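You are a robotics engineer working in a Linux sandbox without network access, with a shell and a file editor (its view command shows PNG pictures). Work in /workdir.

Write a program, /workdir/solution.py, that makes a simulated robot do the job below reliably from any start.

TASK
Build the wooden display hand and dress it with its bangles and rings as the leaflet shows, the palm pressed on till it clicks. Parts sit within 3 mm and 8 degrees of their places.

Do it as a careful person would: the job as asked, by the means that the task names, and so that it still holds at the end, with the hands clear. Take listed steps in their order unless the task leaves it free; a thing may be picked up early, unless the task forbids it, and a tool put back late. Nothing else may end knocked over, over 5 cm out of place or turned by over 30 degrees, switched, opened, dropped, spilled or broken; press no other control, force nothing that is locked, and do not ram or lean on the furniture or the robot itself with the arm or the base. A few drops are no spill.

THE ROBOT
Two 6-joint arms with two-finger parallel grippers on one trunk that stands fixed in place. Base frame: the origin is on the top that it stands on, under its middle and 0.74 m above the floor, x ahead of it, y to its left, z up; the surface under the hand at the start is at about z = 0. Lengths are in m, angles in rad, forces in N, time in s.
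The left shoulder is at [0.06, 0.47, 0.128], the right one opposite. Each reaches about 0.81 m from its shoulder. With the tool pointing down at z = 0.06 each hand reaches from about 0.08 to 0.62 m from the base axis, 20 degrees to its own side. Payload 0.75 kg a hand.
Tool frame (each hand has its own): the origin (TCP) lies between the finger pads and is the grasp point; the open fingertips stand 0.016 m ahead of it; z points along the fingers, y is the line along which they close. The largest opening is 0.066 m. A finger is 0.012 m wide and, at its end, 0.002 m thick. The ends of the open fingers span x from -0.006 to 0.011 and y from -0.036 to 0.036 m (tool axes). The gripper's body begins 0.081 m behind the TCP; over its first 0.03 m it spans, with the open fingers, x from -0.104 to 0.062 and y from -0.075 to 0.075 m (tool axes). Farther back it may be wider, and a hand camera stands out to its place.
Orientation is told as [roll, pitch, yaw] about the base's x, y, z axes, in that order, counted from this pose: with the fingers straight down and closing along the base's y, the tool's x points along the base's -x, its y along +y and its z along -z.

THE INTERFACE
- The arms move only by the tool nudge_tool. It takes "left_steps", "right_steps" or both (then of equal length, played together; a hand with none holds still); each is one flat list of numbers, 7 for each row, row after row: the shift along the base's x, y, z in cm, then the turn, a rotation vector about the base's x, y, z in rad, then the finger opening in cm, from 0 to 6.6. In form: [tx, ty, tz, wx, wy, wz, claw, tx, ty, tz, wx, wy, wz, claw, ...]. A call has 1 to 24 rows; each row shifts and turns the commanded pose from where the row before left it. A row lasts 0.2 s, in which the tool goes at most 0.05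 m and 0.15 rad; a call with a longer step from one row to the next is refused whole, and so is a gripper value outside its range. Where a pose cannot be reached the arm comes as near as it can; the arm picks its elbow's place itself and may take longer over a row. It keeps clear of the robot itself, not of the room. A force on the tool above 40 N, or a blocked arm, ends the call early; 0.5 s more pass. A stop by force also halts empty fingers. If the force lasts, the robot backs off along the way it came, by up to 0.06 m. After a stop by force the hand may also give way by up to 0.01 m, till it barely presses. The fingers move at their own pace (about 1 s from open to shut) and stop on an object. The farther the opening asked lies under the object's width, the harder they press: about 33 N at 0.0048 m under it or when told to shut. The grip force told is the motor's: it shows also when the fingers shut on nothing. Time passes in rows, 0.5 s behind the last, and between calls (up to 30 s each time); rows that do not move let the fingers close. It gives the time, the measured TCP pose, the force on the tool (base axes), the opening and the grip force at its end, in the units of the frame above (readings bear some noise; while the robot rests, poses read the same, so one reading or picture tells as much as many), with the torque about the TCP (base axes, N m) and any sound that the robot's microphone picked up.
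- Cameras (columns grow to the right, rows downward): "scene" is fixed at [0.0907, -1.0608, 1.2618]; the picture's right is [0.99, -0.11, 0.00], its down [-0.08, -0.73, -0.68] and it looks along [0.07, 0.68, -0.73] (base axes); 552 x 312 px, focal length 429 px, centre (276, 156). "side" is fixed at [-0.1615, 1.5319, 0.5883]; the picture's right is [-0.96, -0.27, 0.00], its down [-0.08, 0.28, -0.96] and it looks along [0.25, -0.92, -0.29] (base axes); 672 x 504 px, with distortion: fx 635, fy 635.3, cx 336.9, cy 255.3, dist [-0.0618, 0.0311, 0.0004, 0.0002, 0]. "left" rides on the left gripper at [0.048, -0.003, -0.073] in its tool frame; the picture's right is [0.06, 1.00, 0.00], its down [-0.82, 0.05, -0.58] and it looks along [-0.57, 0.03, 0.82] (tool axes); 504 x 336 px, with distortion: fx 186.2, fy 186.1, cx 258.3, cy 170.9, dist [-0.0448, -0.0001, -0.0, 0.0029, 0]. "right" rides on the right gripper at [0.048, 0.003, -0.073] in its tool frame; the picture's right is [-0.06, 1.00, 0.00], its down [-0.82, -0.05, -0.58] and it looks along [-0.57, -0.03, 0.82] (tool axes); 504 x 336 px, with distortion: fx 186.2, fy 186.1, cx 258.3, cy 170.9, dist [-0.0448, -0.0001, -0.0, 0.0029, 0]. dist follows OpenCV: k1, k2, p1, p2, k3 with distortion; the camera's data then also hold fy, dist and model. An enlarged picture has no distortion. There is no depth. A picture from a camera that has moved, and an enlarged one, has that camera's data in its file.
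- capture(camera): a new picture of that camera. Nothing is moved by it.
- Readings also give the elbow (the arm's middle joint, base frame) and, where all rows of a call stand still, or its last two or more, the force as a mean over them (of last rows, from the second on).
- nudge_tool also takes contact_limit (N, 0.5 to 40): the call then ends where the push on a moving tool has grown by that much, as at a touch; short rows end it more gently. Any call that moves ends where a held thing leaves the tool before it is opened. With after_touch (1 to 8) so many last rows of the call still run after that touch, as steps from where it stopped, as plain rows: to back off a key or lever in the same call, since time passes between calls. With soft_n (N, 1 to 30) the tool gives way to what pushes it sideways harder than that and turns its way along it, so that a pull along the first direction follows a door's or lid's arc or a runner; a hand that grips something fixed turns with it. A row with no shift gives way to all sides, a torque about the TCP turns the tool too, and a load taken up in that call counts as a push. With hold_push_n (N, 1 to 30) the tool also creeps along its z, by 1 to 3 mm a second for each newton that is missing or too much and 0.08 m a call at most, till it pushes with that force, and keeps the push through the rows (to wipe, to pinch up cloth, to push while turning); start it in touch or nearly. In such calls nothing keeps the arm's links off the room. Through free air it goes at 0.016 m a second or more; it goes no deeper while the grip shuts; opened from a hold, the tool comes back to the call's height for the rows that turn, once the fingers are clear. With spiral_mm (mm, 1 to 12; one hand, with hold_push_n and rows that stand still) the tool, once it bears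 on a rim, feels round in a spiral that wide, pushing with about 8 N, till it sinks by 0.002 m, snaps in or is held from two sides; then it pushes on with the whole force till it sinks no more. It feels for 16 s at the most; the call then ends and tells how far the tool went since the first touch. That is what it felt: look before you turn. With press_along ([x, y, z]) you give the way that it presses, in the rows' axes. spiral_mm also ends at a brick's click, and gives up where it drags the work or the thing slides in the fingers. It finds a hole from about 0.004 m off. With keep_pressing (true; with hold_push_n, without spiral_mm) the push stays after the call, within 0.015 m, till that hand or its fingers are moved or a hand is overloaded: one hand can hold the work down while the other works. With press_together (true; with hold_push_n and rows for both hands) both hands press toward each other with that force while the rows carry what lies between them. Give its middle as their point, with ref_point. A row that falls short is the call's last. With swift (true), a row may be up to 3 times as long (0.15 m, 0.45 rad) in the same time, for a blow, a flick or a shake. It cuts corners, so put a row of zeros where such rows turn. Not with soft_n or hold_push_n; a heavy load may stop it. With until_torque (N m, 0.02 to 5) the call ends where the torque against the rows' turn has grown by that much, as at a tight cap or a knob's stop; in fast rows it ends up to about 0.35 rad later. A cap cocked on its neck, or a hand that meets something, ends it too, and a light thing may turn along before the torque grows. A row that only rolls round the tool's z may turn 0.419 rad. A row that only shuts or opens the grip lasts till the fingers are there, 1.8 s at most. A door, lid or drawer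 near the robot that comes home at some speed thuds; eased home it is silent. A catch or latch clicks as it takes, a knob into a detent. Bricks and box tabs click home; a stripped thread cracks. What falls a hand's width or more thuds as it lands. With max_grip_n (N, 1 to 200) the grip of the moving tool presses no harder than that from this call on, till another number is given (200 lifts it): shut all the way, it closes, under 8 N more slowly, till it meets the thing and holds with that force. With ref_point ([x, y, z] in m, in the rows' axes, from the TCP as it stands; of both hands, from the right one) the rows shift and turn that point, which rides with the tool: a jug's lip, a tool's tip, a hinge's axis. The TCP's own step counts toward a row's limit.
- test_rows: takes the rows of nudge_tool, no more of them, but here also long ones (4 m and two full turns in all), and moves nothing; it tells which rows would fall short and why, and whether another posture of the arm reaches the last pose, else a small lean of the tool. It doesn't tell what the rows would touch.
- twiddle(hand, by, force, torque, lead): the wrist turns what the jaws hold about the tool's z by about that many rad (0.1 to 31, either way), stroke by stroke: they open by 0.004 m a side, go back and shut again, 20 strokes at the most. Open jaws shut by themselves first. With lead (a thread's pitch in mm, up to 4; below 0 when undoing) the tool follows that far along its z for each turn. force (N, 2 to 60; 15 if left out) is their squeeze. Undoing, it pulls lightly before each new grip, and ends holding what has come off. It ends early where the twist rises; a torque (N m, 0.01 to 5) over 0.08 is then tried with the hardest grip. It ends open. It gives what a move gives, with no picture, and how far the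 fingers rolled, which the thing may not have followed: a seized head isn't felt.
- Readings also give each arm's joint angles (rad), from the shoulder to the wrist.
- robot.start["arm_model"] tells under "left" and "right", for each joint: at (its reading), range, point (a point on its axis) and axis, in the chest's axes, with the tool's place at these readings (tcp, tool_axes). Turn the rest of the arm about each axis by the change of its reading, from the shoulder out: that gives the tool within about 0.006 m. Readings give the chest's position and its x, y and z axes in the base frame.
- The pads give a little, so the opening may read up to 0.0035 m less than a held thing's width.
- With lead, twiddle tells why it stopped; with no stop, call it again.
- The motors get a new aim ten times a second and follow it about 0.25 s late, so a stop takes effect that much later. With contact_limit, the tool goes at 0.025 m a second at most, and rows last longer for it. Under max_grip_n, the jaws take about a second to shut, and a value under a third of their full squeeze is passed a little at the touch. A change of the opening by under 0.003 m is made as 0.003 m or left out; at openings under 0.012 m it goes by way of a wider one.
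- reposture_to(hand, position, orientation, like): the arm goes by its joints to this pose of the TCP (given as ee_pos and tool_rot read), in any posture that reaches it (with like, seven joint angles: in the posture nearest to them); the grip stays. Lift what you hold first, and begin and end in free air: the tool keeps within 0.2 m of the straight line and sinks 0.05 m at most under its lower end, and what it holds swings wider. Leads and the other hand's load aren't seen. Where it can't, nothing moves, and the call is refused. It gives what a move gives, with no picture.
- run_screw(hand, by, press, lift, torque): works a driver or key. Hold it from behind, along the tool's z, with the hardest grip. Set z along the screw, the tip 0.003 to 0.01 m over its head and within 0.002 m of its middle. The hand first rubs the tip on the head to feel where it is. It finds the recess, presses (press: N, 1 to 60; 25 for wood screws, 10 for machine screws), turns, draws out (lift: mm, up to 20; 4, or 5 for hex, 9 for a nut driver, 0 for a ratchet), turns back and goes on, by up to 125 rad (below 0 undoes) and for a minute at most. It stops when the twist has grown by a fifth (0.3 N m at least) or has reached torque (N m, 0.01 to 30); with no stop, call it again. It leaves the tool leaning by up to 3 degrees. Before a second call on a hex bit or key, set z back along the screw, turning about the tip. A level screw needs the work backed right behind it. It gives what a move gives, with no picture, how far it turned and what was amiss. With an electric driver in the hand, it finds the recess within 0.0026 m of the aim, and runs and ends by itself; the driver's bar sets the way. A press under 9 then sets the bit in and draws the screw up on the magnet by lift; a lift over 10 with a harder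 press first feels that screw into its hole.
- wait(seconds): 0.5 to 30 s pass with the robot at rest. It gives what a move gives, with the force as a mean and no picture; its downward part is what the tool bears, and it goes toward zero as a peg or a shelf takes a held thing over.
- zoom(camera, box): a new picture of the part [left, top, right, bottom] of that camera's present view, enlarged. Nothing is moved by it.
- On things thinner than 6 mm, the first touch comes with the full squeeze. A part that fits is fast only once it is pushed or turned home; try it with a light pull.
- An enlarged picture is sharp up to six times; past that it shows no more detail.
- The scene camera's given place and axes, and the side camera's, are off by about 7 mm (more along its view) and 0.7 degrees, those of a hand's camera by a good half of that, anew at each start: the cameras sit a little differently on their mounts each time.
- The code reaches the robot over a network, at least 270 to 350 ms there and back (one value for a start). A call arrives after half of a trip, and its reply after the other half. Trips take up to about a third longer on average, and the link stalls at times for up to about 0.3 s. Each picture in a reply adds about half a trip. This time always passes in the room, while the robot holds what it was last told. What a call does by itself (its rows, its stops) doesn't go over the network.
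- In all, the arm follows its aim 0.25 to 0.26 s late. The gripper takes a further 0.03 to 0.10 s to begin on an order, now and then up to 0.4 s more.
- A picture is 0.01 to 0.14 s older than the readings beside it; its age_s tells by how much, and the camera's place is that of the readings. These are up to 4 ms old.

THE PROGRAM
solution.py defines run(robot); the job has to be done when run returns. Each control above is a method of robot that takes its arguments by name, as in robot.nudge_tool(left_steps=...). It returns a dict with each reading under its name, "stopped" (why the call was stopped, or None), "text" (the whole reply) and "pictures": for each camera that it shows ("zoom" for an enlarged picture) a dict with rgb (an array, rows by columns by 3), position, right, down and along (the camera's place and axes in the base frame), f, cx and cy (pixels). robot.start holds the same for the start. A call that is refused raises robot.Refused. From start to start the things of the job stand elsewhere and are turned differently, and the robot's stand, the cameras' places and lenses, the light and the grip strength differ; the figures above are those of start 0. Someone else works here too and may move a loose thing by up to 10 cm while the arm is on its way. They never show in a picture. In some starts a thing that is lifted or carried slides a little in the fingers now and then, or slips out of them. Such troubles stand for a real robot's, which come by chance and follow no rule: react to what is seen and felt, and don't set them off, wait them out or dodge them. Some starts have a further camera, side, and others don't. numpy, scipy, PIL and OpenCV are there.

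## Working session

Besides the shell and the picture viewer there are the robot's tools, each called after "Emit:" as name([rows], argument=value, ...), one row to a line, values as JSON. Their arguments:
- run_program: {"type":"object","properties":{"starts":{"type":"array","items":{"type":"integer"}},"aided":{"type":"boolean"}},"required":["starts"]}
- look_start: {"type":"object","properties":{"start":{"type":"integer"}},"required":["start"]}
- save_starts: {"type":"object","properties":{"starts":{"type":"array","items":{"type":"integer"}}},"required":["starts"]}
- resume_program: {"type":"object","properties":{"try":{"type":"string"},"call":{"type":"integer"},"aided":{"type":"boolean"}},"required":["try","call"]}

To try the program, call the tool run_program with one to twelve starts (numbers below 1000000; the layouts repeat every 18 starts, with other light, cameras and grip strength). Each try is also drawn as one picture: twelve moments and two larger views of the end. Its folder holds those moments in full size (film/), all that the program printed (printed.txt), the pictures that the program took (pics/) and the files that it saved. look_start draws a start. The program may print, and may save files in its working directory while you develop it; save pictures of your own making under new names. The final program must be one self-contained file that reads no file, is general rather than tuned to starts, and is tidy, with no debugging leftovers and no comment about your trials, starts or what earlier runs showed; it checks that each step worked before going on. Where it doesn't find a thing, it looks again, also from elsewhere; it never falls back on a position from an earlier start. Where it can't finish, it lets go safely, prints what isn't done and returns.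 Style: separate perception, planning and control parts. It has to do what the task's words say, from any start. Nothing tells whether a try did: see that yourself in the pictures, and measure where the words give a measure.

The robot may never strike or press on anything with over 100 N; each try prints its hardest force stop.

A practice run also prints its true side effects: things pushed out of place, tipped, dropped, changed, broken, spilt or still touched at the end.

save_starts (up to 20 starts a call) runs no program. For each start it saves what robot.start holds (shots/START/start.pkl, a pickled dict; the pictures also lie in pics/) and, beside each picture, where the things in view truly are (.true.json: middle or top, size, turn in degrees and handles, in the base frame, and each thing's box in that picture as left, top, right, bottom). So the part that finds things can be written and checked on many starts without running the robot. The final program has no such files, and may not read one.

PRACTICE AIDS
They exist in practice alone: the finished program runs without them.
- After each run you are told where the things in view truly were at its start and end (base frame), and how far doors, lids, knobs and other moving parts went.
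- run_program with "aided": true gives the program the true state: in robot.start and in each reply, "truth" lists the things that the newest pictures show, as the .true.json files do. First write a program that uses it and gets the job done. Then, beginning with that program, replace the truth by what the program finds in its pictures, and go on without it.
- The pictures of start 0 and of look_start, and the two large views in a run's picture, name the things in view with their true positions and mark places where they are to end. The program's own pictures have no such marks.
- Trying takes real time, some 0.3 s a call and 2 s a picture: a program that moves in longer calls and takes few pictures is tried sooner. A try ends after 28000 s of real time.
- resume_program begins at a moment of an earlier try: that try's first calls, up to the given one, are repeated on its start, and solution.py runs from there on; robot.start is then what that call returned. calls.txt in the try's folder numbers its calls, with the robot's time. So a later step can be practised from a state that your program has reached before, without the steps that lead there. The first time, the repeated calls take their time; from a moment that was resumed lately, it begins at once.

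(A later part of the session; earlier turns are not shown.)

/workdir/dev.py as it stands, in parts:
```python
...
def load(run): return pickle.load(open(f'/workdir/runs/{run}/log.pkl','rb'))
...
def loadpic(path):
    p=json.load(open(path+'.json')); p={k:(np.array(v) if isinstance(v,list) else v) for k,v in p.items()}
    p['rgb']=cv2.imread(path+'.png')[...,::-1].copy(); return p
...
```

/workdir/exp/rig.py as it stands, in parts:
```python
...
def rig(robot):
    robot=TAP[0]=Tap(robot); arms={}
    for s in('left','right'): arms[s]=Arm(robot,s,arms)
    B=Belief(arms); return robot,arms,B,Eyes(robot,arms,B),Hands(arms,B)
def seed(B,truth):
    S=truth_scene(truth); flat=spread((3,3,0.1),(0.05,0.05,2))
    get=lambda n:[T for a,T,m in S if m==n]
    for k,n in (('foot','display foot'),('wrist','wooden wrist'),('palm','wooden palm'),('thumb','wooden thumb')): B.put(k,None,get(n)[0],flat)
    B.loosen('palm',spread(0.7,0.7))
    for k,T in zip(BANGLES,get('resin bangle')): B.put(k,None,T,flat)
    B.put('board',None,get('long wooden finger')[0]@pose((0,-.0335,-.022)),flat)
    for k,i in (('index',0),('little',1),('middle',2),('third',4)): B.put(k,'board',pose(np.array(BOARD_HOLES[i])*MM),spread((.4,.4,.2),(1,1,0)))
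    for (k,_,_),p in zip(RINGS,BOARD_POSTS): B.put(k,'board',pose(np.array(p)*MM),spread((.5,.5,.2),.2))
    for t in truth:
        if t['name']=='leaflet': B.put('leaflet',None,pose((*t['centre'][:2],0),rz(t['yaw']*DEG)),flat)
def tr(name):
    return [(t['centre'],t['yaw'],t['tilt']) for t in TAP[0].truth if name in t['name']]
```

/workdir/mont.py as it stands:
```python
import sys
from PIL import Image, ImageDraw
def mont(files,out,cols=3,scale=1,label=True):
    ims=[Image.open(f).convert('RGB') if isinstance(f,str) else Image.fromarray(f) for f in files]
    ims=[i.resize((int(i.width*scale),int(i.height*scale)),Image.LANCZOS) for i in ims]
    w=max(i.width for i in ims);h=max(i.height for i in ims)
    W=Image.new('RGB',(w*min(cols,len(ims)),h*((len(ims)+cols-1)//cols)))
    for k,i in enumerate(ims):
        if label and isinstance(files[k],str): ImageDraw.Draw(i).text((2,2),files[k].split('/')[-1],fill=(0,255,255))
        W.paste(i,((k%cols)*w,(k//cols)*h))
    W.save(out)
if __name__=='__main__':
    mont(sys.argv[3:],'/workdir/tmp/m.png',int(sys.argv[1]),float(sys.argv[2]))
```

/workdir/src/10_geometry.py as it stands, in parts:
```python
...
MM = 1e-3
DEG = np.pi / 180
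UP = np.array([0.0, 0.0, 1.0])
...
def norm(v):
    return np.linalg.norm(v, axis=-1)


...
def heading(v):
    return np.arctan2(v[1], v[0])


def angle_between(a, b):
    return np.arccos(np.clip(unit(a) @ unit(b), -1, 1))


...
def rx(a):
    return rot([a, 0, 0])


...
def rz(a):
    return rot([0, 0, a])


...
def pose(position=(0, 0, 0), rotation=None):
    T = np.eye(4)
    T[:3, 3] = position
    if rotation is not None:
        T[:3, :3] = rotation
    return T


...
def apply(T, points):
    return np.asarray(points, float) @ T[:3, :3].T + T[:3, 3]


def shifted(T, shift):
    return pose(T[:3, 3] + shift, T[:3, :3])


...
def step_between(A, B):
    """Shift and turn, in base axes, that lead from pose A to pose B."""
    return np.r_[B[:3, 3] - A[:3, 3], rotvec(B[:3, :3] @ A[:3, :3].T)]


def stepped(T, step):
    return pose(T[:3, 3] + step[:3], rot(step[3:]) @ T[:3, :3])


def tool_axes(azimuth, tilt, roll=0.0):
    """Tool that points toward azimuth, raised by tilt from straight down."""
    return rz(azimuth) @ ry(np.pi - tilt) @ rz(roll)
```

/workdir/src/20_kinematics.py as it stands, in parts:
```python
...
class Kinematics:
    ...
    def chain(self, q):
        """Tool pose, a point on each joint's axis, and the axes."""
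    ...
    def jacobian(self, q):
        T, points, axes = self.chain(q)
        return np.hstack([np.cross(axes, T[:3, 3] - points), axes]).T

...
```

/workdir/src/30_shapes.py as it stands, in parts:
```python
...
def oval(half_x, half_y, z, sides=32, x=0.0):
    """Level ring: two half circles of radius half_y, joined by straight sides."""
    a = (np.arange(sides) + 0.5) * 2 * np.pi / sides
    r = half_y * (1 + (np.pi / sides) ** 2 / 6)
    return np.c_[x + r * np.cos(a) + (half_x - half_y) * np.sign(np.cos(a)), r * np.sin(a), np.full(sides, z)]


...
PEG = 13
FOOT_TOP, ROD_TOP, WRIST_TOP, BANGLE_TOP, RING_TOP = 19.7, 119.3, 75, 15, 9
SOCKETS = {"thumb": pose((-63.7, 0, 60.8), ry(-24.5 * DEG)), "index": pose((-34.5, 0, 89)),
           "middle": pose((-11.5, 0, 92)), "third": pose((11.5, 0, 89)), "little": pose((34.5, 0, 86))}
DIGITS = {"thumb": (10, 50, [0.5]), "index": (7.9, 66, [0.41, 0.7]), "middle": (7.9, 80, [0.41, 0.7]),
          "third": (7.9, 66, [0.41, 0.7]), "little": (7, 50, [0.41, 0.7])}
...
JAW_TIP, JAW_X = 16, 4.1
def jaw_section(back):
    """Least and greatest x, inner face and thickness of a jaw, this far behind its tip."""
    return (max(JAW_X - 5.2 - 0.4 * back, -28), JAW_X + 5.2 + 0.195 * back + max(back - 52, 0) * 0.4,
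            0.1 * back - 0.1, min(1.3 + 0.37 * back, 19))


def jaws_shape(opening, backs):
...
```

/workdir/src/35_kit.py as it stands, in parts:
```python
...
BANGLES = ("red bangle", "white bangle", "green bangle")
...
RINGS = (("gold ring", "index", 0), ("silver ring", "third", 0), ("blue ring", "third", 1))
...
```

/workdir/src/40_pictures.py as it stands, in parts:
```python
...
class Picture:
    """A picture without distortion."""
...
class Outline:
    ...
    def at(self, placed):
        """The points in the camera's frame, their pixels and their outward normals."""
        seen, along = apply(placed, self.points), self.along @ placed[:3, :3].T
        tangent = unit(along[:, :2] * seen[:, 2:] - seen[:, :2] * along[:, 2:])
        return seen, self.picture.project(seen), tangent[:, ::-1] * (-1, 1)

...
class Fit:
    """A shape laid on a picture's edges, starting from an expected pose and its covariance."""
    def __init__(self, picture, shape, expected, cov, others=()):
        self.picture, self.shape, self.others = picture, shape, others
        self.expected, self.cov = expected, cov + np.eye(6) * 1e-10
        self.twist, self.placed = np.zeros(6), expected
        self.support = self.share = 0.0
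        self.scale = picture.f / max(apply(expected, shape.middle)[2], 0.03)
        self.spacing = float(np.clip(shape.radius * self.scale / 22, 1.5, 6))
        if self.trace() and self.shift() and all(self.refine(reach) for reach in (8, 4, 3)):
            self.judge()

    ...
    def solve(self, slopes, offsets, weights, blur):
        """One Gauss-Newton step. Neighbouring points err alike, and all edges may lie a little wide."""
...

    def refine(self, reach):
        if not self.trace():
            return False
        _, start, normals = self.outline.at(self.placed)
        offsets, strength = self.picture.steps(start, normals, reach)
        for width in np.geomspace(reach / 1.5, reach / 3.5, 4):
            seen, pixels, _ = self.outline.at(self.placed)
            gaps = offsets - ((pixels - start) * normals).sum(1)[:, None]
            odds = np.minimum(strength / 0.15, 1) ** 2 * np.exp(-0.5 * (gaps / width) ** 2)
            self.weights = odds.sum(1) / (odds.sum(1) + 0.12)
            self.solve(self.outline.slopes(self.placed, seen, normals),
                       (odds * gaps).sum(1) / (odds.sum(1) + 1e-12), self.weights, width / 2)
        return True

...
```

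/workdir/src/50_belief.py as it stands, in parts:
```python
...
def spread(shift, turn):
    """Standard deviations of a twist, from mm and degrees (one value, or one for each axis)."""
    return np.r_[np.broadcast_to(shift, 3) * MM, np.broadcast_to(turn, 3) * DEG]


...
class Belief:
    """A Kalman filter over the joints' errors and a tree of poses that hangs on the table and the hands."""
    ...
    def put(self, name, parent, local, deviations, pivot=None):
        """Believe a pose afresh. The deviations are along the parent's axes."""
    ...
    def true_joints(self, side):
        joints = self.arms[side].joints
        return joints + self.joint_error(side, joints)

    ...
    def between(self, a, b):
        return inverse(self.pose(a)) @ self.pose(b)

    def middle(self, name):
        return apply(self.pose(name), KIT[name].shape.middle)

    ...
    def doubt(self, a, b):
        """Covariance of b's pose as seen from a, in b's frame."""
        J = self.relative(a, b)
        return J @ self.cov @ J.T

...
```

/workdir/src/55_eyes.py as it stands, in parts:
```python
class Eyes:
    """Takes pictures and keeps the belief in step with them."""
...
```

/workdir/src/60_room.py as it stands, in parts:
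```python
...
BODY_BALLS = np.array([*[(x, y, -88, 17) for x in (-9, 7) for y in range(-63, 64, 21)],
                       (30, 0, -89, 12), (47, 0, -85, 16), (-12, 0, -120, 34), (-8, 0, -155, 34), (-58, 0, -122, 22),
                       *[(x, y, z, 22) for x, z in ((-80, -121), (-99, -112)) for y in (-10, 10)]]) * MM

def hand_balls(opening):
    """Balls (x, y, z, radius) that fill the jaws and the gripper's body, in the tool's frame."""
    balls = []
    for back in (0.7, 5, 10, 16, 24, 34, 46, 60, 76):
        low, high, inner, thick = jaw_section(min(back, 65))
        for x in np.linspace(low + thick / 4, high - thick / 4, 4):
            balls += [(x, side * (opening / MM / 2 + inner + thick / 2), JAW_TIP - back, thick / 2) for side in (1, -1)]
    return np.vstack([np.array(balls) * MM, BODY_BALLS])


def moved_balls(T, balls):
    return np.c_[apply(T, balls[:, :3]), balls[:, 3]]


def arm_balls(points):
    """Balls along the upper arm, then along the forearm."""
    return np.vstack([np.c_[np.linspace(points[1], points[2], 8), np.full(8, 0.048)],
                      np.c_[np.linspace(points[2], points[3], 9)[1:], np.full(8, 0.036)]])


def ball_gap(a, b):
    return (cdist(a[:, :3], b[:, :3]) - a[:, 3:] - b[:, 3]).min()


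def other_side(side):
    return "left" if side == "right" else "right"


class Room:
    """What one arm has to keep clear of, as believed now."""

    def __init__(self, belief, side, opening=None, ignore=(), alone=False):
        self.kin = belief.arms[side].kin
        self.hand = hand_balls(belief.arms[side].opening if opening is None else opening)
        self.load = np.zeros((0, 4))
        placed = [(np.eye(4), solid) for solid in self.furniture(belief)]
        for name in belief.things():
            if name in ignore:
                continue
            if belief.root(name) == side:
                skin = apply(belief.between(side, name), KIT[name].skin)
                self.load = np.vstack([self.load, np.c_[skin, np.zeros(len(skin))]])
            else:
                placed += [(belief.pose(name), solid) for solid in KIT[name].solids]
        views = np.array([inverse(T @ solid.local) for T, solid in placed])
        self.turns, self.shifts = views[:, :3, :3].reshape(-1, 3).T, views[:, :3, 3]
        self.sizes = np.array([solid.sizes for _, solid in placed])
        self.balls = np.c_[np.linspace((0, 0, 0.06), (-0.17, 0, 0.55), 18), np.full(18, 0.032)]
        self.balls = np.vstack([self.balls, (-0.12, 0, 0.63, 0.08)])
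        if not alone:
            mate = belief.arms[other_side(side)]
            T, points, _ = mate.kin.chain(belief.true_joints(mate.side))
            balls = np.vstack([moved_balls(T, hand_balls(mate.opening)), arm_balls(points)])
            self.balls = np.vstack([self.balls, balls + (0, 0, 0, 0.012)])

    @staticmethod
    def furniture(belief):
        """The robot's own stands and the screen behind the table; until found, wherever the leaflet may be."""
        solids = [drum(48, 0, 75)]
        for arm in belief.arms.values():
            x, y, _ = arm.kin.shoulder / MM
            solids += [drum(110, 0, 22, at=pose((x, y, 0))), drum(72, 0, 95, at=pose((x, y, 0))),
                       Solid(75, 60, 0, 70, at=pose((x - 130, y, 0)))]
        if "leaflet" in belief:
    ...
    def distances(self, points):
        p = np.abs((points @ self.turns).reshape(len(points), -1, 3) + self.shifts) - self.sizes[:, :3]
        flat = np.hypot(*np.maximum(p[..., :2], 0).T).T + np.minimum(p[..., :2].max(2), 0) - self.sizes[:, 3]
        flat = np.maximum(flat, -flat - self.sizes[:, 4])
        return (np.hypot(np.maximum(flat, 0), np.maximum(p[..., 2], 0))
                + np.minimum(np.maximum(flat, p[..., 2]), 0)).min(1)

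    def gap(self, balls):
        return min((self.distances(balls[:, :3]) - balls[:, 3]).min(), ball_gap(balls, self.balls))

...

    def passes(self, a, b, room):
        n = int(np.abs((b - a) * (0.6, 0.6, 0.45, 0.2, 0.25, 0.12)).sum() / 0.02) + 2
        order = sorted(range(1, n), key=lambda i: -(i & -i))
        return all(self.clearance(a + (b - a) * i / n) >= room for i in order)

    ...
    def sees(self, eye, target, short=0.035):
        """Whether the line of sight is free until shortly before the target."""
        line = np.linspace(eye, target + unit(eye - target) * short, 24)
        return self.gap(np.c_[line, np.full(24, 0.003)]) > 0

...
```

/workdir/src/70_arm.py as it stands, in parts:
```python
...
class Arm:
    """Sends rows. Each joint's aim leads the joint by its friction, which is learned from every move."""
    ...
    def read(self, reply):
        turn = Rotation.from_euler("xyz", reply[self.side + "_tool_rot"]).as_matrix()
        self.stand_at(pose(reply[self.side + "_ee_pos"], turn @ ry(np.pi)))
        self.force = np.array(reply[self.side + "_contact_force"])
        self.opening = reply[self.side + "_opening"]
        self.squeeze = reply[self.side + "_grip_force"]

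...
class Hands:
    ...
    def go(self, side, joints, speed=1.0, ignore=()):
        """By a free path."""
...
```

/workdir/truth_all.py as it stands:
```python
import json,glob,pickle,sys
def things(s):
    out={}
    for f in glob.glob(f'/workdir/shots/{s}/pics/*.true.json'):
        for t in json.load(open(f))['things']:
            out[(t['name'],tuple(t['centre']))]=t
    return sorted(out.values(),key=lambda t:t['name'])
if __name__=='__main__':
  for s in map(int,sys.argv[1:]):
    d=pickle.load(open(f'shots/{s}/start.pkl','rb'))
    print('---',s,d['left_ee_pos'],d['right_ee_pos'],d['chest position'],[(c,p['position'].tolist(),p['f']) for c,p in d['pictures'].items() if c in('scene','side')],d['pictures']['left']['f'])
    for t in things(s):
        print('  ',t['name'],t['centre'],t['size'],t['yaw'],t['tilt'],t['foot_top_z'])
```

View /workdir/tmp/m.png

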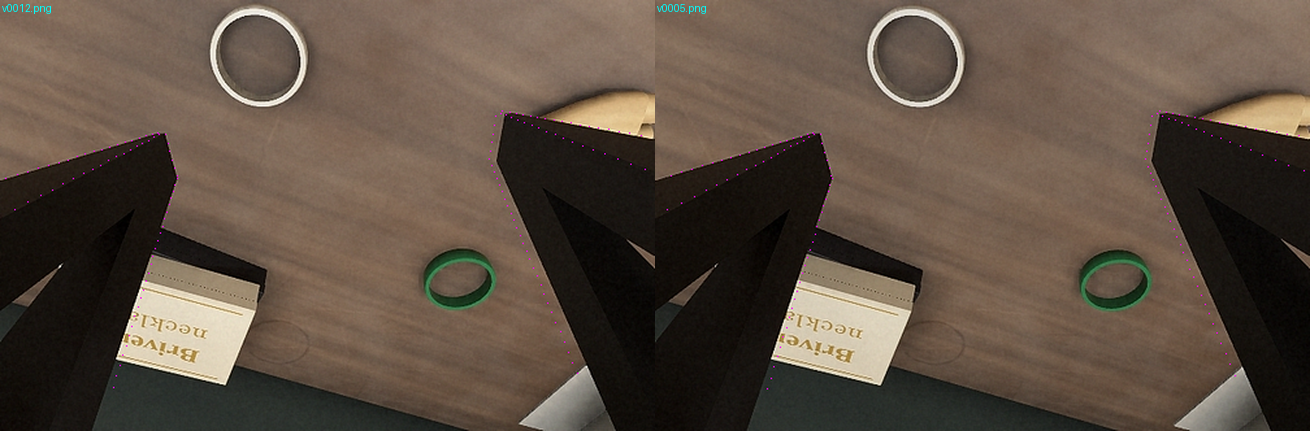

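```bash
cd /workdir && python3 - <<'E'
s=open('src/40_pictures.py').read()
s=s.replace('''all(self.refine(reach) for reach in (8, 4, 3)):''','''all(self.refine(reach) for reach in self.reaches()):''')
s=s.replace('''    def refine(self, reach):''','''    def reaches(self):
        """Ever shorter search lengths, from as far as the outline's points may still be off."""
        seen, _, normals = self.outline.at(self.placed)
        slopes = self.outline.slopes(self.placed, seen, normals)
        left = self.cov @ np.linalg.inv(np.eye(6) + self.information @ self.cov)
        off = np.percentile(np.sqrt(np.abs(slopes @ left * slopes).sum(1)), 80)
        return [reach for reach in (36, 22, 13) if reach < 2.5 * off] + [8, 4, 3]

    def refine(self, reach):''').replace("np.abs(slopes @ left * slopes).sum(1)","np.abs((slopes @ left * slopes).sum(1))")
open('src/40_pictures.py','w').write(s)
E
cat > t7.py <<'E'
from dev import *
class R: pass
for s in range(18):
    r=R(); r.start=pickle.load(open(f'shots/{s}/start.pkl','rb')); arms={}
    for k in('left','right'): arms[k]=Arm(r,k,arms)
    B=Belief(arms); E=Eyes(r,arms,B); out=''
    for k in arms:
        ds=[r.start['pictures'][k]]+([loadpic('runs/008_start8/pics/'+('006' if k=='left' else '015')+'_zoom')] if s==8 else [])
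        for d in ds:
            p=Picture(d,k+' camera'); n=k+' jaws'
            f=Fit(p,jaws_shape(arms[k].opening,(42,0)),B.between(p.camera,n),B.doubt(p.camera,n))
            post=f.cov@np.linalg.inv(np.eye(6)+f.information@f.cov)
            out+=f' | {f.support:.2f} {f.surprise:.1f} {(f.twist[:3]/MM).round(1)} sd {(np.sqrt(post.diagonal()[:3])/MM).round(1)}'
    print(s,out)
E
python3 t7.py
```

```text
0  | 1.00 1.1 [-1.4 -0.3  3.5] sd [0.1 0.1 0.6] | 1.00 1.8 [ 2.8  2.  -4.7] sd [0.1 0.1 0.5]
1  | 0.98 2.3 [ 2.9 -3.4  2.4] sd [0.1 0.1 0.6] | 1.00 2.6 [-4.7 -2.   0. ] sd [0.2 0.1 0.6]
2  | 0.98 1.2 [ 1.4 -1.1 -3.4] sd [0.1 0.1 0.5] | 0.79 2.3 [ 0.5  1.7 -1.6] sd [0.2 0.2 0.8]
3  | 0.94 1.4 [-1.2  1.8 -4. ] sd [0.1 0.1 0.6] | 1.00 2.4 [ 3.3 -0.7 -5.1] sd [0.1 0.1 0.5]
4  | 1.00 1.6 [ 0.4 -4.8  2.9] sd [0.1 0.1 0.6] | 0.95 1.0 [ 2.6  1.8 -0.2] sd [0.1 0.1 0.6]
5  | 1.00 2.4 [-3.9  4.5 -0.9] sd [0.2 0.1 0.6] | 1.00 2.4 [-0.9  0.1  7.4] sd [0.2 0.1 0.6]
6  | 0.95 1.7 [-3.  -1.9  1.2] sd [0.2 0.1 0.6] | 0.98 1.6 [4.7 1.4 0.3] sd [0.1 0.1 0.5]
7  | 0.97 1.9 [ 4.   2.1 -4.5] sd [0.1 0.1 0.5] | 1.00 1.2 [ 0.8 -0.7 -0.1] sd [0.1 0.1 0.6]
8  | 1.00 2.1 [5.9 3.3 0.8] sd [0.1 0.1 0.5] | 0.83 2.1 [ 5.9  3.4 -0.1] sd [0.1 0.1 0.4] | 0.97 1.8 [ 3.8  2.  -2.8] sd [0.1 0.1 0.5] | 0.54 1.4 [2.8 1.4 0.2] sd [0.2 0.2 0.7]
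9  | 0.98 1.7 [-0.9  2.3 -3.6] sd [0.1 0.1 0.6] | 1.00 1.1 [ 1.3  0.9 -0.1] sd [0.1 0.1 0.6]
10  | 1.00 1.5 [-3.3 -1.5 -0.7] sd [0.2 0.1 0.6] | 1.00 1.0 [1.5 0.9 1.9] sd [0.1 0.1 0.6]
11  | 0.98 1.0 [ 1.5 -2.3 -1.8] sd [0.1 0.1 0.6] | 1.00 2.1 [0.4 6.  1.3] sd [0.1 0.1 0.5]
12  | 1.00 0.8 [-0.8  1.6  2. ] sd [0.1 0.1 0.6] | 0.92 2.1 [ 3.1 -1.6 -6.2] sd [0.1 0.1 0.5]
13  | 0.98 1.9 [-6.3  0.4 -1.4] sd [0.2 0.1 0.6] | 1.00 1.6 [-3.2 -0.8  2.2] sd [0.2 0.1 0.7]
14  | 0.98 0.9 [-0.7 -0.2  2. ] sd [0.1 0.1 0.6] | 1.00 2.0 [-1.9  1.5 -6.2] sd [0.1 0.1 0.6]
15  | 0.98 1.5 [-1.8  1.3  4. ] sd [0.2 0.1 0.7] | 0.98 2.4 [ 4.1 -4.7 -3.9] sd [0.1 0.1 0.5]
16  | 0.98 1.6 [ 0.7 -4.5  2.9] sd [0.1 0.1 0.6] | 1.00 0.9 [-1.1 -1.3 -0.8] sd [0.1 0.1 0.6]
17  | 0.98 2.2 [-4.8 -3.   4.9] sd [0.2 0.1 0.6] | 0.97 1.5 [-0.7  0.7 -2.2] sd [0.1 0.1 0.6]
```

```bash
cd /workdir && cat > t8.py <<'E'
from dev import *
for run in ('006_start4','005_start8','005_start16'):
    L=load(run)
    class R: pass
    r=R(); r.start=L[0]['start']; arms={}
    for k in('left','right'): arms[k]=Arm(r,k,arms)
    for side in arms:
        X=[];Y=[]
        for e in L[1:]:
            if 'cmd' in e and e['side']==side and side+'_torque' in e['r']:
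                A=arms[side]; A.read(e['r']); tau=A.kin.jacobian(A.joints).T@np.r_[A.force,e['r'][side+'_torque']]
                X.append(A.kin.solve(e['cmd'])-A.joints); Y.append(tau)
        X,Y=np.array(X),np.array(Y)
        if len(X)<8: continue
        ok=np.abs(X).max(1)<0.06; X,Y=X[ok],Y[ok]
        print(run,side,len(X))
        for j in range(6):
            k,b=np.polyfit(X[:,j],-Y[:,j],1); print('  ',j,'kp %.1f zero lead %.1f mrad corr %.2f tau range %.2f %.2f'%(k,-b/k*1e3,np.corrcoef(X[:,j],-Y[:,j])[0,1],(-Y[:,j]).min(),(-Y[:,j]).max()))
print(L[2]['r'].keys()); print(L[2]['r']['text'])
E
python3 t8.py
```

```text
006_start4 left 117
   0 kp 20.2 zero lead 2.2 mrad corr 0.25 tau range -0.66 0.56
   1 kp -11.6 zero lead -25.5 mrad corr -0.19 tau range -1.37 1.13
   2 kp 363.5 zero lead -12.3 mrad corr 0.93 tau range -3.62 3.21
   3 kp 11.1 zero lead -3.6 mrad corr 0.32 tau range -0.42 0.31
   4 kp -138.3 zero lead 7.3 mrad corr -0.46 tau range -2.07 1.97
   5 kp 0.7 zero lead -0.7 mrad corr 0.13 tau range -0.06 0.09
005_start8 left 97
   0 kp 7.2 zero lead 4.8 mrad corr 0.04 tau range -0.98 1.68
   1 kp 11.0 zero lead 28.6 mrad corr 0.26 tau range -1.79 0.99
   2 kp 193.8 zero lead -8.1 mrad corr 0.76 tau range -4.14 2.78
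   3 kp 0.5 zero lead -31.3 mrad corr 0.02 tau range -0.35 0.56
   4 kp -44.3 zero lead -4.6 mrad corr -0.23 tau range -3.32 2.02
   5 kp 1.5 zero lead 3.5 mrad corr 0.33 tau range -0.07 0.08
005_start8 right 97
   0 kp 18.3 zero lead 7.9 mrad corr 0.20 tau range -1.42 0.83
   1 kp -16.5 zero lead -58.6 mrad corr -0.21 tau range -3.09 1.29
   2 kp 200.2 zero lead 10.1 mrad corr 0.50 tau range -4.79 4.31
   3 kp 8.4 zero lead -9.4 mrad corr 0.26 tau range -0.51 0.60
   4 kp 1.8 zero lead 119.7 mrad corr 0.01 tau range -3.50 3.09
   5 kp 1.3 zero lead 1.1 mrad corr 0.33 tau range -0.07 0.06
005_start16 left 96
   0 kp 17.2 zero lead 1.4 mrad corr 0.10 tau range -2.38 2.27
   1 kp -24.4 zero lead -30.7 mrad corr -0.50 tau range -2.01 0.78
   2 kp 161.3 zero lead -8.7 mrad corr 0.68 tau range -4.73 3.87
   3 kp 4.7 zero lead -9.9 mrad corr 0.11 tau range -0.62 0.94
   4 kp -19.2 zero lead 3.1 mrad corr -0.09 tau range -3.36 2.87
   5 kp 0.6 zero lead -0.1 mrad corr 0.10 tau range -0.07 0.10
005_start16 right 97
   0 kp 20.3 zero lead 13.3 mrad corr 0.12 tau range -2.11 1.36
   1 kp 11.3 zero lead 43.2 mrad corr 0.26 tau range -2.35 1.14
   2 kp 46.8 zero lead 16.9 mrad corr 0.24 tau range -4.12 3.39
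   3 kp -19.4 zero lead -7.9 mrad corr -0.49 tau range -0.69 0.46
   4 kp -15.4 zero lead -19.2 mrad corr -0.10 tau range -3.63 2.80
   5 kp 1.0 zero lead 7.2 mrad corr 0.26 tau range -0.06 0.06
dict_keys(['stopped', 'text', 'time', 'left_ee_pos', 'left_tool_rot', 'left_contact_force', 'left_torque', 'left_opening', 'left_grip_force', 'left_joint angles', 'left_elbow', 'right_ee_pos', 'right_tool_rot', 'right_contact_force', 'right_torque', 'right_opening', 'right_grip_force', 'right_joint angles', 'right_elbow', 'chest position', 'chest axes', 'head pan, tilt', 'truth', 'arm_model'])
time: 0.0
left_ee_pos: [0.2829, 0.2141, 0.319]
left_tool_rot: [0.009, 0.007, 0.0]
left_contact_force: [0.5, -0.3, -0.6]
left_torque: [0.01, -0.05, -0.03]
left_opening: 0.066
left_grip_force: 0.0
left_joint angles: [0.855, -0.014, 0.0, 1.279, 0.0, 1.887, 0.853]
left_elbow: [0.0968, 0.4279, 0.4291]
right_ee_pos: [0.3495, -0.0577, 0.2154]
right_tool_rot: [-0.012, 0.009, 0.0]
right_contact_force: [0.1, 0.1, 0.1]
right_torque: [-0.01, 0.02, 0.01]
right_opening: 0.066
right_grip_force: 0.1
right_joint angles: [0.958, 0.586, 0.0, 0.749, 0.0, 1.822, 0.956]
right_elbow: [0.1841, -0.2939, 0.345]
chest position: [0.0002, -0.0, 0.128]
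chest axes: [[1.0, -0.0002, 0.0], [0.0002, 1.0, 0.0], [0.0, 0.0, 1.0]]
head pan, tilt: [-0.335, 0.991]
```

```bash
cd /workdir && python3 - <<'E'
s=open('src/60_room.py').read()
a=s.index('def hand_balls'); b=s.index('def moved_balls')
s=s[:a]+'''JAW_BACKS = (0.7, 5, 10, 16, 24, 34, 46, 60, 76)
NIMBLE = np.r_[np.repeat(np.interp(JAW_BACKS, (10, 76), (4, 1.5)), 8), np.ones(len(BODY_BALLS))]


def hand_balls(opening):
    """Balls (x, y, z, radius) that fill the jaws and the gripper's body, in the tool's frame."""
    balls = []
    for back in JAW_BACKS:
        low, high, inner, thick = jaw_section(min(back, 65))
        for x in np.linspace(low + thick / 4, high - thick / 4, 4):
            balls += [(x, side * (opening / MM / 2 + inner + thick / 2), JAW_TIP - back, thick / 2) for side in (1, -1)]
    return np.vstack([np.array(balls) * MM, BODY_BALLS])


'''+s[b:]
s=s.replace(''') * MM


JAW_BACKS''',''') * MM
JAW_BACKS''')
s=s.replace('''def ball_gap(a, b):
    return (cdist(a[:, :3], b[:, :3]) - a[:, 3:] - b[:, 3]).min()
''','''def ball_gaps(a, b):
    return (cdist(a[:, :3], b[:, :3]) - b[:, 3]).min(1) - a[:, 3]
''')
a=s.index('        if not alone:'); b=s.index('    @staticmethod')
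s=s[:a]+'''        mate = belief.arms[other_side(side)]
        for joints in [] if alone else [belief.true_joints(mate.side), *reserved]:
            T, points, _ = mate.kin.chain(joints)
            balls = np.vstack([moved_balls(T, hand_balls(mate.opening))[::3], arm_balls(points)])
            self.balls = np.vstack([self.balls, np.c_[balls[:, :3], np.minimum(balls[:, 3] * 1.6, balls[:, 3] + 0.012)]])

'''+s[b:]
s=s.replace("ignore=(), alone=False):","ignore=(), alone=False, reserved=()):")
a=s.index('    def gap(self'); b=s.index('    def passes')
s=s[:a]+'''    def gaps(self, balls):
        solids = np.minimum(self.distances(balls[:, :3]), balls[:, 2]) - balls[:, 3]
        return np.minimum(solids, ball_gaps(balls, self.balls))

    def clearance(self, joints, working=False):
        """Least distance of the arm, its hand and its load from anything. At work the jaws need less room."""
        T, points, _ = self.kin.chain(joints)
        hand, links = moved_balls(T, self.hand if working else np.vstack([self.hand, self.load])), arm_balls(points)
        gaps = self.gaps(np.vstack([hand, links[4:]]))
        if working:
            gaps[:len(hand)] = (gaps[:len(hand)] + 1.5 * MM) * NIMBLE
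        return min(gaps.min(), ball_gaps(hand, links[:-3]).min() + 0.005)

'''+s[b:]
s=s.replace("return self.gap(np.c_[line, np.full(24, 0.003)]) > 0","return self.gaps(np.c_[line, np.full(24, 0.003)]).min() > 0")
open('src/60_room.py','w').write(s)
E
cat > src/65_plans.py <<'E'
# ======================================================================================
# Planning: grasps, seats and the place of the foot
# ======================================================================================

TIP = np.array([JAW_X, 0, JAW_TIP]) * MM
STAND_OFF = pose((0, 0, -0.055))
TURNS = [pose((0, 0, 0), rz(a)) for a in np.arange(0, 360, 15) * DEG]


def in_metres(T):
    return pose(T[:3, 3] * MM, T[:3, :3])


class Grasp:
    """The tool's pose in a part's frame, with the opening before (mm), the part's width (mm) and the squeeze (N)."""

    def __init__(self, point, axes, beyond, opening, width, squeeze, merit=0.0):
        self.pose = pose(np.array(point) * MM, axes) @ pose(UP * beyond * MM - TIP)
        self.opening, self.width, self.squeeze, self.merit = opening * MM, width * MM, squeeze, merit


def grasps(name):
    """The ways to hold a part; a round part may be turned freely in each."""
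    def tilted(tilts, best):
        return [(tool_axes(0, t * DEG), abs(np.sin(t * DEG)), -abs(t - best) / 60) for t in tilts]

    if name == "foot":
        return [Grasp((0, 0, 70), rz(a) @ axes, 4, 30, 5, 200, merit)
                for a in (0, np.pi) for axes, _, merit in tilted((0, 12, 25, 40), 0)]
    if name == "wrist":
        return [Grasp((0, 0, 42), axes, 6 * lean, 66, 56.5, 200, merit)
                for axes, lean, merit in tilted((-15, 0, 15, 30, 45, 60, 70), 20)]
    if name == "palm":
        socket = SOCKETS["thumb"]
        return [Grasp(apply(socket, (-1, 0, -4.5)), socket[:3, :3] @ rz(lean * DEG) @ rx((90 + tilt) * DEG) @ rz(roll),
                      5.5, 29, 23.6, 200, -abs(lean - 19) / 30 - abs(tilt - 10) / 60)
                for lean in (13, 19, 25) for tilt in (0, 10, 20) for roll in (np.pi / 2, -np.pi / 2)]
    if name in BANGLES:
        return [Grasp((0, y, 5.5 + 3 * lean), axes, 0, 22, 4.8, 200, merit)
                for y in (32.1, -32.1) for axes, lean, merit in tilted((-15, 0, 15, 30, 45), 10)]
    if name in DIGITS:
        radius, length, _ = DIGITS[name]
        return [Grasp((0, 0, 0.55 * length), axes, 4.5, 2 * radius + 14, 1.92 * radius, 200, merit)
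                for axes, _, merit in tilted((0, 15, 30, 45, 60, 75), 30)]
    return [Grasp((0, 0, 1.8 + 4 * lean), axes, 0, 33, 22.6, 18, merit)
            for axes, lean, merit in tilted((0, 10, 20, 30, 40), 20)]


class Seat:
    """A part's place on its bearer. Heights above it, in mm: where the two first meet, and where to let go."""

    def __init__(self, bearer, place, entry, release=0.0, nose=0.0):
        self.bearer, self.pose = bearer, in_metres(place)
        self.entry, self.release, self.nose = entry * MM, release * MM, UP * nose * MM

    def lifted(self, height):
        return self.pose @ pose(UP * height)


SEATS = {"wrist": Seat("foot", pose(UP * FOOT_TOP), ROD_TOP - FOOT_TOP),
         **{name: Seat("wrist", pose(UP * BANGLE_TOP * i), WRIST_TOP - BANGLE_TOP * i, 58 - BANGLE_TOP * i)
            for i, name in enumerate(BANGLES)},
         "palm": Seat("foot", pose(UP * (FOOT_TOP + WRIST_TOP)), ROD_TOP - FOOT_TOP - WRIST_TOP),
         **{name: Seat("palm", SOCKETS[name], PEG, nose=-PEG) for name in DIGITS},
         **{name: Seat(finger, pose(UP * RING_TOP * i), DIGITS[finger][1] - RING_TOP * i, 6)
            for name, finger, i in RINGS}}
HOVER = 0.03


def turns(name):
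    return TURNS[:1] if name in ("palm", "foot") else TURNS


def ease(kin, poses):
    """How well the joints follow a run of tool poses; minus infinity if they cannot."""
    joints = np.array([kin.solve(T) for T in poses])
    margin = min(kin.margin(q) for q in joints)
    if margin < 0.04 or np.abs(np.diff(joints, axis=0)).max(initial=0) > 1:
        return -np.inf
    return 1.5 * np.sqrt(min(margin, 0.45) / 0.45) - np.abs(joints[0]) @ (0, 0, 0, 0.15, 0, 0.06)


def best_of(room, options):
    """Of (merit, tool poses, choice), the rating and the choice that the arm manages best."""
    rated = [(merit + ease(room.kin, poses), poses, choice) for merit, poses, choice in options]
    best = (-np.inf, None)
    for rating, poses, choice in sorted(rated, key=lambda option: -option[0]):
        if rating <= best[0]:
            break
        clear = min(room.clearance(room.kin.solve(T), True) for T in poses)
        rating -= 1.5 * max(1 - clear / 0.025, 0)
        if clear > 0.006 and rating > best[0]:
            best = (rating, choice)
    return best


class Planner:
    """Chooses the hand, the grasp and the way onto the seat."""

    def __init__(self, belief):
        self.belief = belief

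    def seat_poses(self, name, hold, bearer=None):
        """Tool poses over the seat, at the release and drawn back, for a tool pose in the part's frame."""
        seat = SEATS[name]
        bearer = self.belief.pose(seat.bearer) if bearer is None else bearer
        over, down = (bearer @ seat.lifted(height) @ hold for height in (seat.entry + HOVER, seat.release))
        return [over, down, down @ STAND_OFF]

    def seating(self, side, name, hold, width):
        """Rating and turn of a held part on its seat."""
        room = Room(self.belief, side, width + 0.004, [name, "wrist"] if name in BANGLES else [name], True)
        return best_of(room, [(0, self.seat_poses(name, turn @ hold), turn) for turn in turns(name)])

    def picking(self, side, name, grasp):
        """Rating and tool pose, in the part's frame, for taking it from where it is."""
        options = []
        for turn in turns(name):
            T = self.belief.pose(name) @ turn @ grasp.pose
            options.append((grasp.merit, [T @ STAND_OFF, T, shifted(T, UP * 0.05)], turn @ grasp.pose))
        return best_of(Room(self.belief, side, grasp.opening, [name], True), options)

    def fetching(self, name):
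        """Side, grasp and tool pose in the part's frame that serve best for both taking and seating."""
        best, choice = -np.inf, None
        for side in self.belief.arms:
            for grasp in grasps(name):
                rating, hold = self.picking(side, name, grasp)
                if rating + 1.5 > best:
                    rating += self.seating(side, name, grasp.pose, grasp.width)[0]
                    if rating > best:
                        best, choice = rating, (side, grasp, hold)
        return choice

    def pressing(self, name, point):
        """Side and tool pose, in the part's frame, that set the shut fingertips on a point of it."""
        choices = []
        for side in self.belief.arms:
            options = []
            for tilt in (0, 12, 24, 36):
                for turn in TURNS:
                    hold = pose(point, turn[:3, :3] @ tool_axes(0, tilt * DEG)) @ pose(-TIP)
                    poses = [self.belief.pose(name) @ shifted(hold, UP * h) for h in (0.04, 0.004)]
                    options.append((-tilt / 60, poses, (side, hold)))
            choices.append(best_of(Room(self.belief, side, 0.0, [name], True), options))
        return max(choices, key=lambda choice: choice[0])[1]

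    def foot_way(self, start, goal, n=8):
        step = step_between(start, goal)
        return [stepped(start, step * share) for share in np.linspace(0, 1, n + 1)]

    def foot_merit(self, foot):
        """How well the arms could set the palm and a ring on a foot that stands like this."""
        total = 0
        palm = foot @ SEATS["palm"].pose
        for name, bearer, ways in (("palm", foot, TURNS[:1]),
                                   ("gold ring", palm @ SEATS["index"].pose, [TURNS[i] for i in (-1, 0, 1, 11, 12, 13)])):
            near = min(self.belief.arms.values(), key=lambda arm: norm(arm.kin.shoulder - self.belief.middle(name)))
            total += max(ease(near.kin, self.seat_poses(name, turn @ grasp.pose, bearer)) + grasp.merit
                         for grasp in grasps(name) if grasp.merit > -0.18 for turn in ways)
        return total

    def foot_place(self):
        """Where the foot serves best, of the places that it can be slid to."""
        start = self.belief.pose("foot")
        room = Room(self.belief, "left", None, ["foot"], True)
        rim = oval(66, 66, 15, 24) * MM
        gap = lambda T: room.distances(apply(T, rim)).min()
        best, place = self.foot_merit(start) + 0.25, start
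        spots = [start[:3, 3], *[(x, y, 0) for x in np.arange(0.17, 0.36, 0.03) for y in np.arange(-0.09, 0.1, 0.03)]]
        for spot in spots:
            way = [gap(T) for T in self.foot_way(start, pose(spot, start[:3, :3]), 16)]
            if min(way) < min(way[0], 0.025) - 0.002:
                continue
            for turn in TURNS:
                goal = pose(spot, turn[:3, :3])
                step = step_between(start, goal)
                merit = self.foot_merit(goal) - 1.5 * norm(step[:3]) - 0.05 * norm(step[3:]) - 5 * max(0.22 - spot[0], 0)
                if merit > best:
                    best, place = merit, goal
        return place

    def foot_stroke(self, goal):
        """Side, grasp and the foot's poses for the stroke that gets it farthest toward its place."""
        way = self.foot_way(self.belief.pose("foot"), goal)
        choices = []
        for side in self.belief.arms:
            options = []
            for grasp in grasps("foot"):
                for n in range(2, len(way) + 1):
                    poses = [T @ grasp.pose for T in way[:n]]
                    options.append((grasp.merit + 0.4 * n, [poses[0] @ STAND_OFF, *poses, poses[-1] @ STAND_OFF],
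                                    (side, grasp, way[1:n])))
            choices.append(best_of(Room(self.belief, side, 0.03, ["foot"], True), options))
        return max(choices, key=lambda choice: choice[0])[1]


E
cat > t9.py <<'E'
from dev import *
from truth_all import things
src=open('exp/rig.py').read(); exec(src[src.index('def seed'):src.index('def tr(')])
def world(s):
    class R: pass
    r=R(); r.start=pickle.load(open(f'shots/{s}/start.pkl','rb')); arms={}
    for k in('left','right'): arms[k]=Arm(r,k,arms)
    B=Belief(arms); E=Eyes(r,arms,B)
    T=[]
    for t in things(s):
        if not any(u['name']==t['name'] and norm(np.array(u['centre'])-t['centre'])<0.01 for u in T): T.append(t)
    seed(B,T)
    if 'leaflet' not in B: B.put('leaflet',None,pose((0.6,0.3,0),rz(-np.pi/2)),spread(1,1))
    return B,E
if __name__=='__main__':
  for s in map(int,sys.argv[1:]):
    B,E=world(s); P=Planner(B); t=time.time()
    F=P.foot_place(); print('---',s,'foot',B.pose('foot')[:2,3],round(heading(B.pose('foot')[:3,0])/DEG),'->',F[:2,3],round(heading(F[:3,0])/DEG),'merit %.2f %.2f'%(P.foot_merit(B.pose('foot')),P.foot_merit(F)),'%.1fs'%(time.time()-t),end=' ')
    for k in range(4):
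        if norm(step_between(B.pose('foot'),F))<0.01: break
        c=P.foot_stroke(F)
        if c is None: print('NO STROKE'); break
        print(c[0],len(c[2]),end=' '); B.locals['foot']=c[2][-1]
    print(); t=time.time(); out=''
    for n,seat in SEATS.items():
        c=P.fetching(n)
        if c is None: out+=f' {n}: NONE |'
        else:
            side,g,hold=c; out+=f' {n[:5]} {side[0]} t{angle_between(g.pose[:3,2],-UP)/DEG:.0f} {P.picking(side,n,g)[0]:.1f} {P.seating(side,n,g.pose,g.width)[0]:.1f} |'
        B.put(n,seat.bearer,seat.pose,spread(1,1))
    print(out,'%.1fs'%(time.time()-t))
E
timeout 570 python3 t9.py 0 1 2 3 4 5 6 7 8 > tmp/a.txt & timeout 570 python3 t9.py 9 10 11 12 13 14 15 16 17 > tmp/b.txt; wait; cat tmp/a.txt tmp/b.txt
```

```text
--- 0 foot [0.314 0.021] 60 -> [0.314 0.021] 60 merit 2.25 2.25 1.7s 
 wrist l t15 1.4 1.5 | red b r t15 1.4 1.4 | white r t15 1.4 1.4 | green r t15 1.3 1.4 | palm r t77 0.9 0.3 | thumb r t30 1.3 1.3 | index l t30 1.3 1.5 | middl l t30 1.3 1.4 | third l t30 1.3 1.4 | littl l t30 1.3 1.4 | gold  l t40 0.9 0.4 | silve l t40 0.9 1.3 | blue  l t40 0.9 1.3 | 2.7s
--- 1 foot [0.351 0.036] 15 -> [0.32 0.06] 90 merit -inf 2.58 0.8s left 8 
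 wrist l t15 1.4 1.5 | red b r t15 1.3 1.3 | white r t15 1.3 1.3 | green r t15 1.4 1.3 | palm r t86 1.2 1.2 | thumb l t45 1.0 1.5 | index l t30 1.3 1.5 | middl l t30 1.3 1.5 | third l t30 1.3 1.5 | littl l t30 1.3 1.5 | gold  l t30 1.1 0.5 | silve l t20 1.4 1.4 | blue  l t20 1.4 1.4 | 2.1s
--- 2 foot [ 0.25  -0.135] 120 -> [ 0.17 -0.09] -135 merit -inf 1.25 0.7s right 8 
 wrist l t30 1.3 1.5 | red b r t15 1.3 1.4 | white r t15 1.3 1.4 | green r t15 1.3 1.4 | palm r t86 1.0 0.8 | thumb r t30 1.4 1.5 | index l t30 1.3 1.5 | middl r t45 1.0 1.4 | third r t45 0.9 1.4 | littl r t60 0.5 1.2 | gold  l t30 1.1 1.3 | silve r t30 1.0 1.4 | blue  r t30 1.1 1.4 | 3.0s
--- 3 foot [0.137 0.081] -85 -> [0.17 0.09] 90 merit -inf 2.72 0.3s left 7 left 8 
 wrist r t30 1.1 1.5 | red b r t15 1.3 1.4 | white l t15 1.4 1.3 | green r t15 1.3 1.4 | palm r t82 0.3 -0.2 | thumb l t30 1.3 1.5 | index l t30 1.3 1.5 | middl l t30 1.3 1.5 | third l t30 1.3 1.5 | littl l t30 1.3 1.5 | gold  l t10 1.3 0.7 | silve l t20 1.3 1.5 | blue  l t20 1.4 1.5 | 2.5s
--- 4 foot [0.284 0.135] 26 -> [0.284 0.135] 90 merit -inf 2.66 3.4s left 8 
 wrist l t15 1.2 1.5 | red b r t30 0.9 1.4 | white l t15 1.2 1.4 | green r t30 0.9 1.4 | palm r t77 0.8 1.1 | thumb l t30 1.3 1.5 | index l t30 1.3 1.5 | middl l t30 1.3 1.5 | third l t30 1.3 1.5 | littl l t30 1.3 1.5 | gold  l t20 1.3 0.4 | silve l t20 1.3 1.4 | blue  l t10 1.3 1.4 | 2.5s
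--- 5 foot [ 0.185 -0.065] 97 -> [0.23 0.  ] 90 merit 2.03 2.54 2.3s right 8 
 wrist r t15 1.4 1.5 | red b r t15 1.2 1.4 | white r t15 1.3 1.4 | green r t15 1.4 1.4 | palm r t89 1.0 1.2 | thumb r t30 1.2 1.3 | index l t30 1.3 1.5 | middl l t30 1.3 1.5 | third l t30 1.3 1.5 | littl l t30 1.3 1.5 | gold  l t30 1.1 0.5 | silve l t20 1.4 1.5 | blue  l t20 1.4 1.5 | 2.5s
--- 6 foot [ 0.185 -0.031] -89 -> [0.2  0.03] 90 merit -inf 2.72 2.0s left 7 right 8 
 wrist r t45 0.8 1.3 | red b r t15 1.3 1.4 | white r t15 1.3 1.4 | green r t15 1.4 1.4 | palm r t86 1.2 0.7 | thumb r t30 1.4 1.3 | index l t30 1.3 1.5 | middl l t30 1.3 1.5 | third l t30 1.3 1.5 | littl l t30 1.3 1.5 | gold  l t20 1.3 0.5 | silve l t20 1.4 1.5 | blue  l t20 1.4 1.5 | 2.8s
--- 7 foot [ 0.186 -0.062] -91 -> [ 0.2  -0.03] 90 merit -inf 2.56 1.2s right 7 left 8 
 wrist r t15 1.4 1.5 | red b r t15 1.3 1.4 | white r t15 1.4 1.4 | green r t15 1.3 1.4 | palm r t86 1.1 1.2 | thumb l t60 0.7 1.5 | index l t30 1.3 1.5 | middl l t30 1.4 1.5 | third l t30 1.4 1.5 | littl l t30 1.3 1.5 | gold  l t30 1.1 0.5 | silve l t20 1.4 1.5 | blue  l t20 1.4 1.5 | 2.4s
--- 8 foot [ 0.272 -0.022] 114 -> [0.26 0.  ] 90 merit 2.07 2.52 2.1s right 8 
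 wrist r t15 1.4 1.5 | red b r t15 1.3 1.4 | white r t15 1.3 1.4 | green r t15 1.4 1.4 | palm r t86 1.1 1.2 | thumb r t30 1.4 1.3 | index l t30 1.3 1.5 | middl l t30 1.3 1.5 | third l t30 1.3 1.5 | littl l t30 1.3 1.5 | gold  l t30 1.1 0.5 | silve l t20 1.4 1.4 | blue  l t20 1.4 1.4 | 2.2s
--- 9 foot [ 0.442 -0.006] 18 -> [ 0.442 -0.006] 18 merit -inf -inf 0.2s 
 wrist r t30 1.1 1.5 | red b r t15 1.3 1.1 | white r t15 1.3 1.1 | green r t15 1.4 1.1 | palm: NONE | thumb l t30 1.3 1.4 | index l t45 1.0 1.5 | middl l t60 0.7 0.7 | third r t45 1.0 1.0 | littl l t60 0.7 0.6 | gold  l t40 0.9 0.7 | silver ring: NONE | blue  r t40 0.9 0.3 | 2.2s
--- 10 foot [ 0.251 -0.08 ] -135 -> [0.2  0.03] 90 merit -inf 2.72 3.2s right 7 left 8 
 wrist r t15 1.4 1.5 | red b r t15 1.3 1.4 | white r t15 1.2 1.4 | green r t15 1.4 1.4 | palm r t86 1.2 0.7 | thumb l t45 1.0 1.5 | index l t30 1.3 1.5 | middl l t30 1.3 1.5 | third l t30 1.3 1.5 | littl l t30 1.3 1.5 | gold  l t20 1.3 0.5 | silve l t20 1.4 1.5 | blue  l t20 1.4 1.5 | 2.6s
--- 11 foot [ 0.404 -0.096] -102 -> [ 0.404 -0.096] -102 merit -inf -inf 0.8s 
 wrist r t15 1.2 1.5 | red b r t15 1.2 1.4 | white r t15 1.3 1.4 | green r t15 1.3 1.4 | palm: NONE | thumb l t30 1.4 1.5 | index l t45 1.0 1.5 | middl r t30 1.1 1.5 | third r t30 1.5 1.5 | littl r t45 0.9 1.4 | gold  r t40 0.9 0.5 | silve r t30 1.3 1.4 | blue  r t20 1.5 1.4 | 2.3s
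--- 12 foot [0.386 0.025] 146 -> [0.29 0.06] 90 merit 1.92 2.67 2.5s left 8 
 wrist r t30 1.2 1.5 | red b r t15 1.3 1.4 | white r t15 1.3 1.4 | green r t15 1.4 1.4 | palm r t86 0.8 1.2 | thumb l t45 1.0 1.5 | index l t30 1.3 1.5 | middl l t30 1.3 1.5 | third l t30 1.3 1.5 | littl l t30 1.3 1.5 | gold  l t20 1.4 0.5 | silve l t20 1.4 1.4 | blue  l t20 1.4 1.4 | 2.2s
--- 13 foot [ 0.219 -0.151] 1 -> [0.35 0.09] 90 merit -inf 2.64 1.8s right 8 
 wrist r t30 1.2 1.2 | red b r t30 0.9 1.5 | white l t30 1.0 1.4 | green r t30 0.9 1.5 | palm r t95 0.9 0.6 | thumb l t60 0.3 1.5 | index l t30 1.3 1.5 | middl l t30 1.3 1.5 | third l t30 1.3 1.5 | littl l t30 1.3 1.5 | gold  r t40 0.5 1.4 | silve l t20 1.4 1.4 | blue  l t20 1.4 1.4 | 2.5s
--- 14 foot [ 0.222 -0.059] -165 -> [0.2  0.03] 90 merit -inf 2.72 2.6s right 8 
 wrist r t15 1.4 1.5 | red b r t15 1.4 1.4 | white r t15 1.3 1.4 | green r t15 1.4 1.4 | palm r t86 1.2 0.7 | thumb r t15 1.2 1.5 | index l t30 1.3 1.5 | middl l t30 1.4 1.5 | third l t30 1.4 1.5 | littl l t30 1.3 1.5 | gold  l t20 1.4 0.5 | silve l t20 1.4 1.5 | blue  l t20 1.4 1.5 | 2.5s
--- 15 foot [0.156 0.036] 7 -> [0.23 0.03] 75 merit -inf 2.70 1.6s left 8 
 wrist l t15 1.4 1.5 | red b r t15 1.3 1.4 | white r t15 1.4 1.4 | green r t15 1.4 1.4 | palm r t82 0.2 0.9 | thumb l t45 1.0 1.5 | index l t30 1.3 1.5 | middl l t30 1.3 1.5 | third l t30 1.3 1.5 | littl l t30 1.3 1.5 | gold  l t20 1.3 0.4 | silve l t20 1.3 1.4 | blue  l t20 1.4 1.4 | 2.5s
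--- 16 foot [ 0.396 -0.05 ] 14 -> [0.35 0.06] 75 merit -inf 2.45 0.8s right 8 
 wrist r t30 1.1 1.5 | red b l t30 1.0 1.4 | white r t30 0.9 1.5 | green r t30 0.9 1.5 | palm r t95 1.1 0.8 | thumb r t30 1.4 1.3 | index l t30 1.3 1.5 | middl l t30 1.3 1.4 | third l t30 1.3 1.4 | littl l t30 1.3 1.4 | gold  l t30 1.1 0.4 | silve l t20 1.4 1.2 | blue  l t20 1.4 1.2 | 2.3s
--- 17 foot [0.354 0.035] -96 -> [0.35 0.09] 105 merit -inf 2.63 1.1s left 8 
 wrist l t15 1.4 1.5 | red b r t30 0.9 1.5 | white l t15 1.3 1.4 | green r t30 0.9 1.5 | palm r t86 1.0 1.2 | thumb r t30 1.4 1.4 | index l t30 1.3 1.5 | middl l t30 1.3 1.5 | third l t30 1.3 1.5 | littl l t30 1.3 1.5 | gold  l t20 1.3 0.4 | silve l t20 1.4 1.4 | blue  l t20 1.4 1.4 | 2.3s
```

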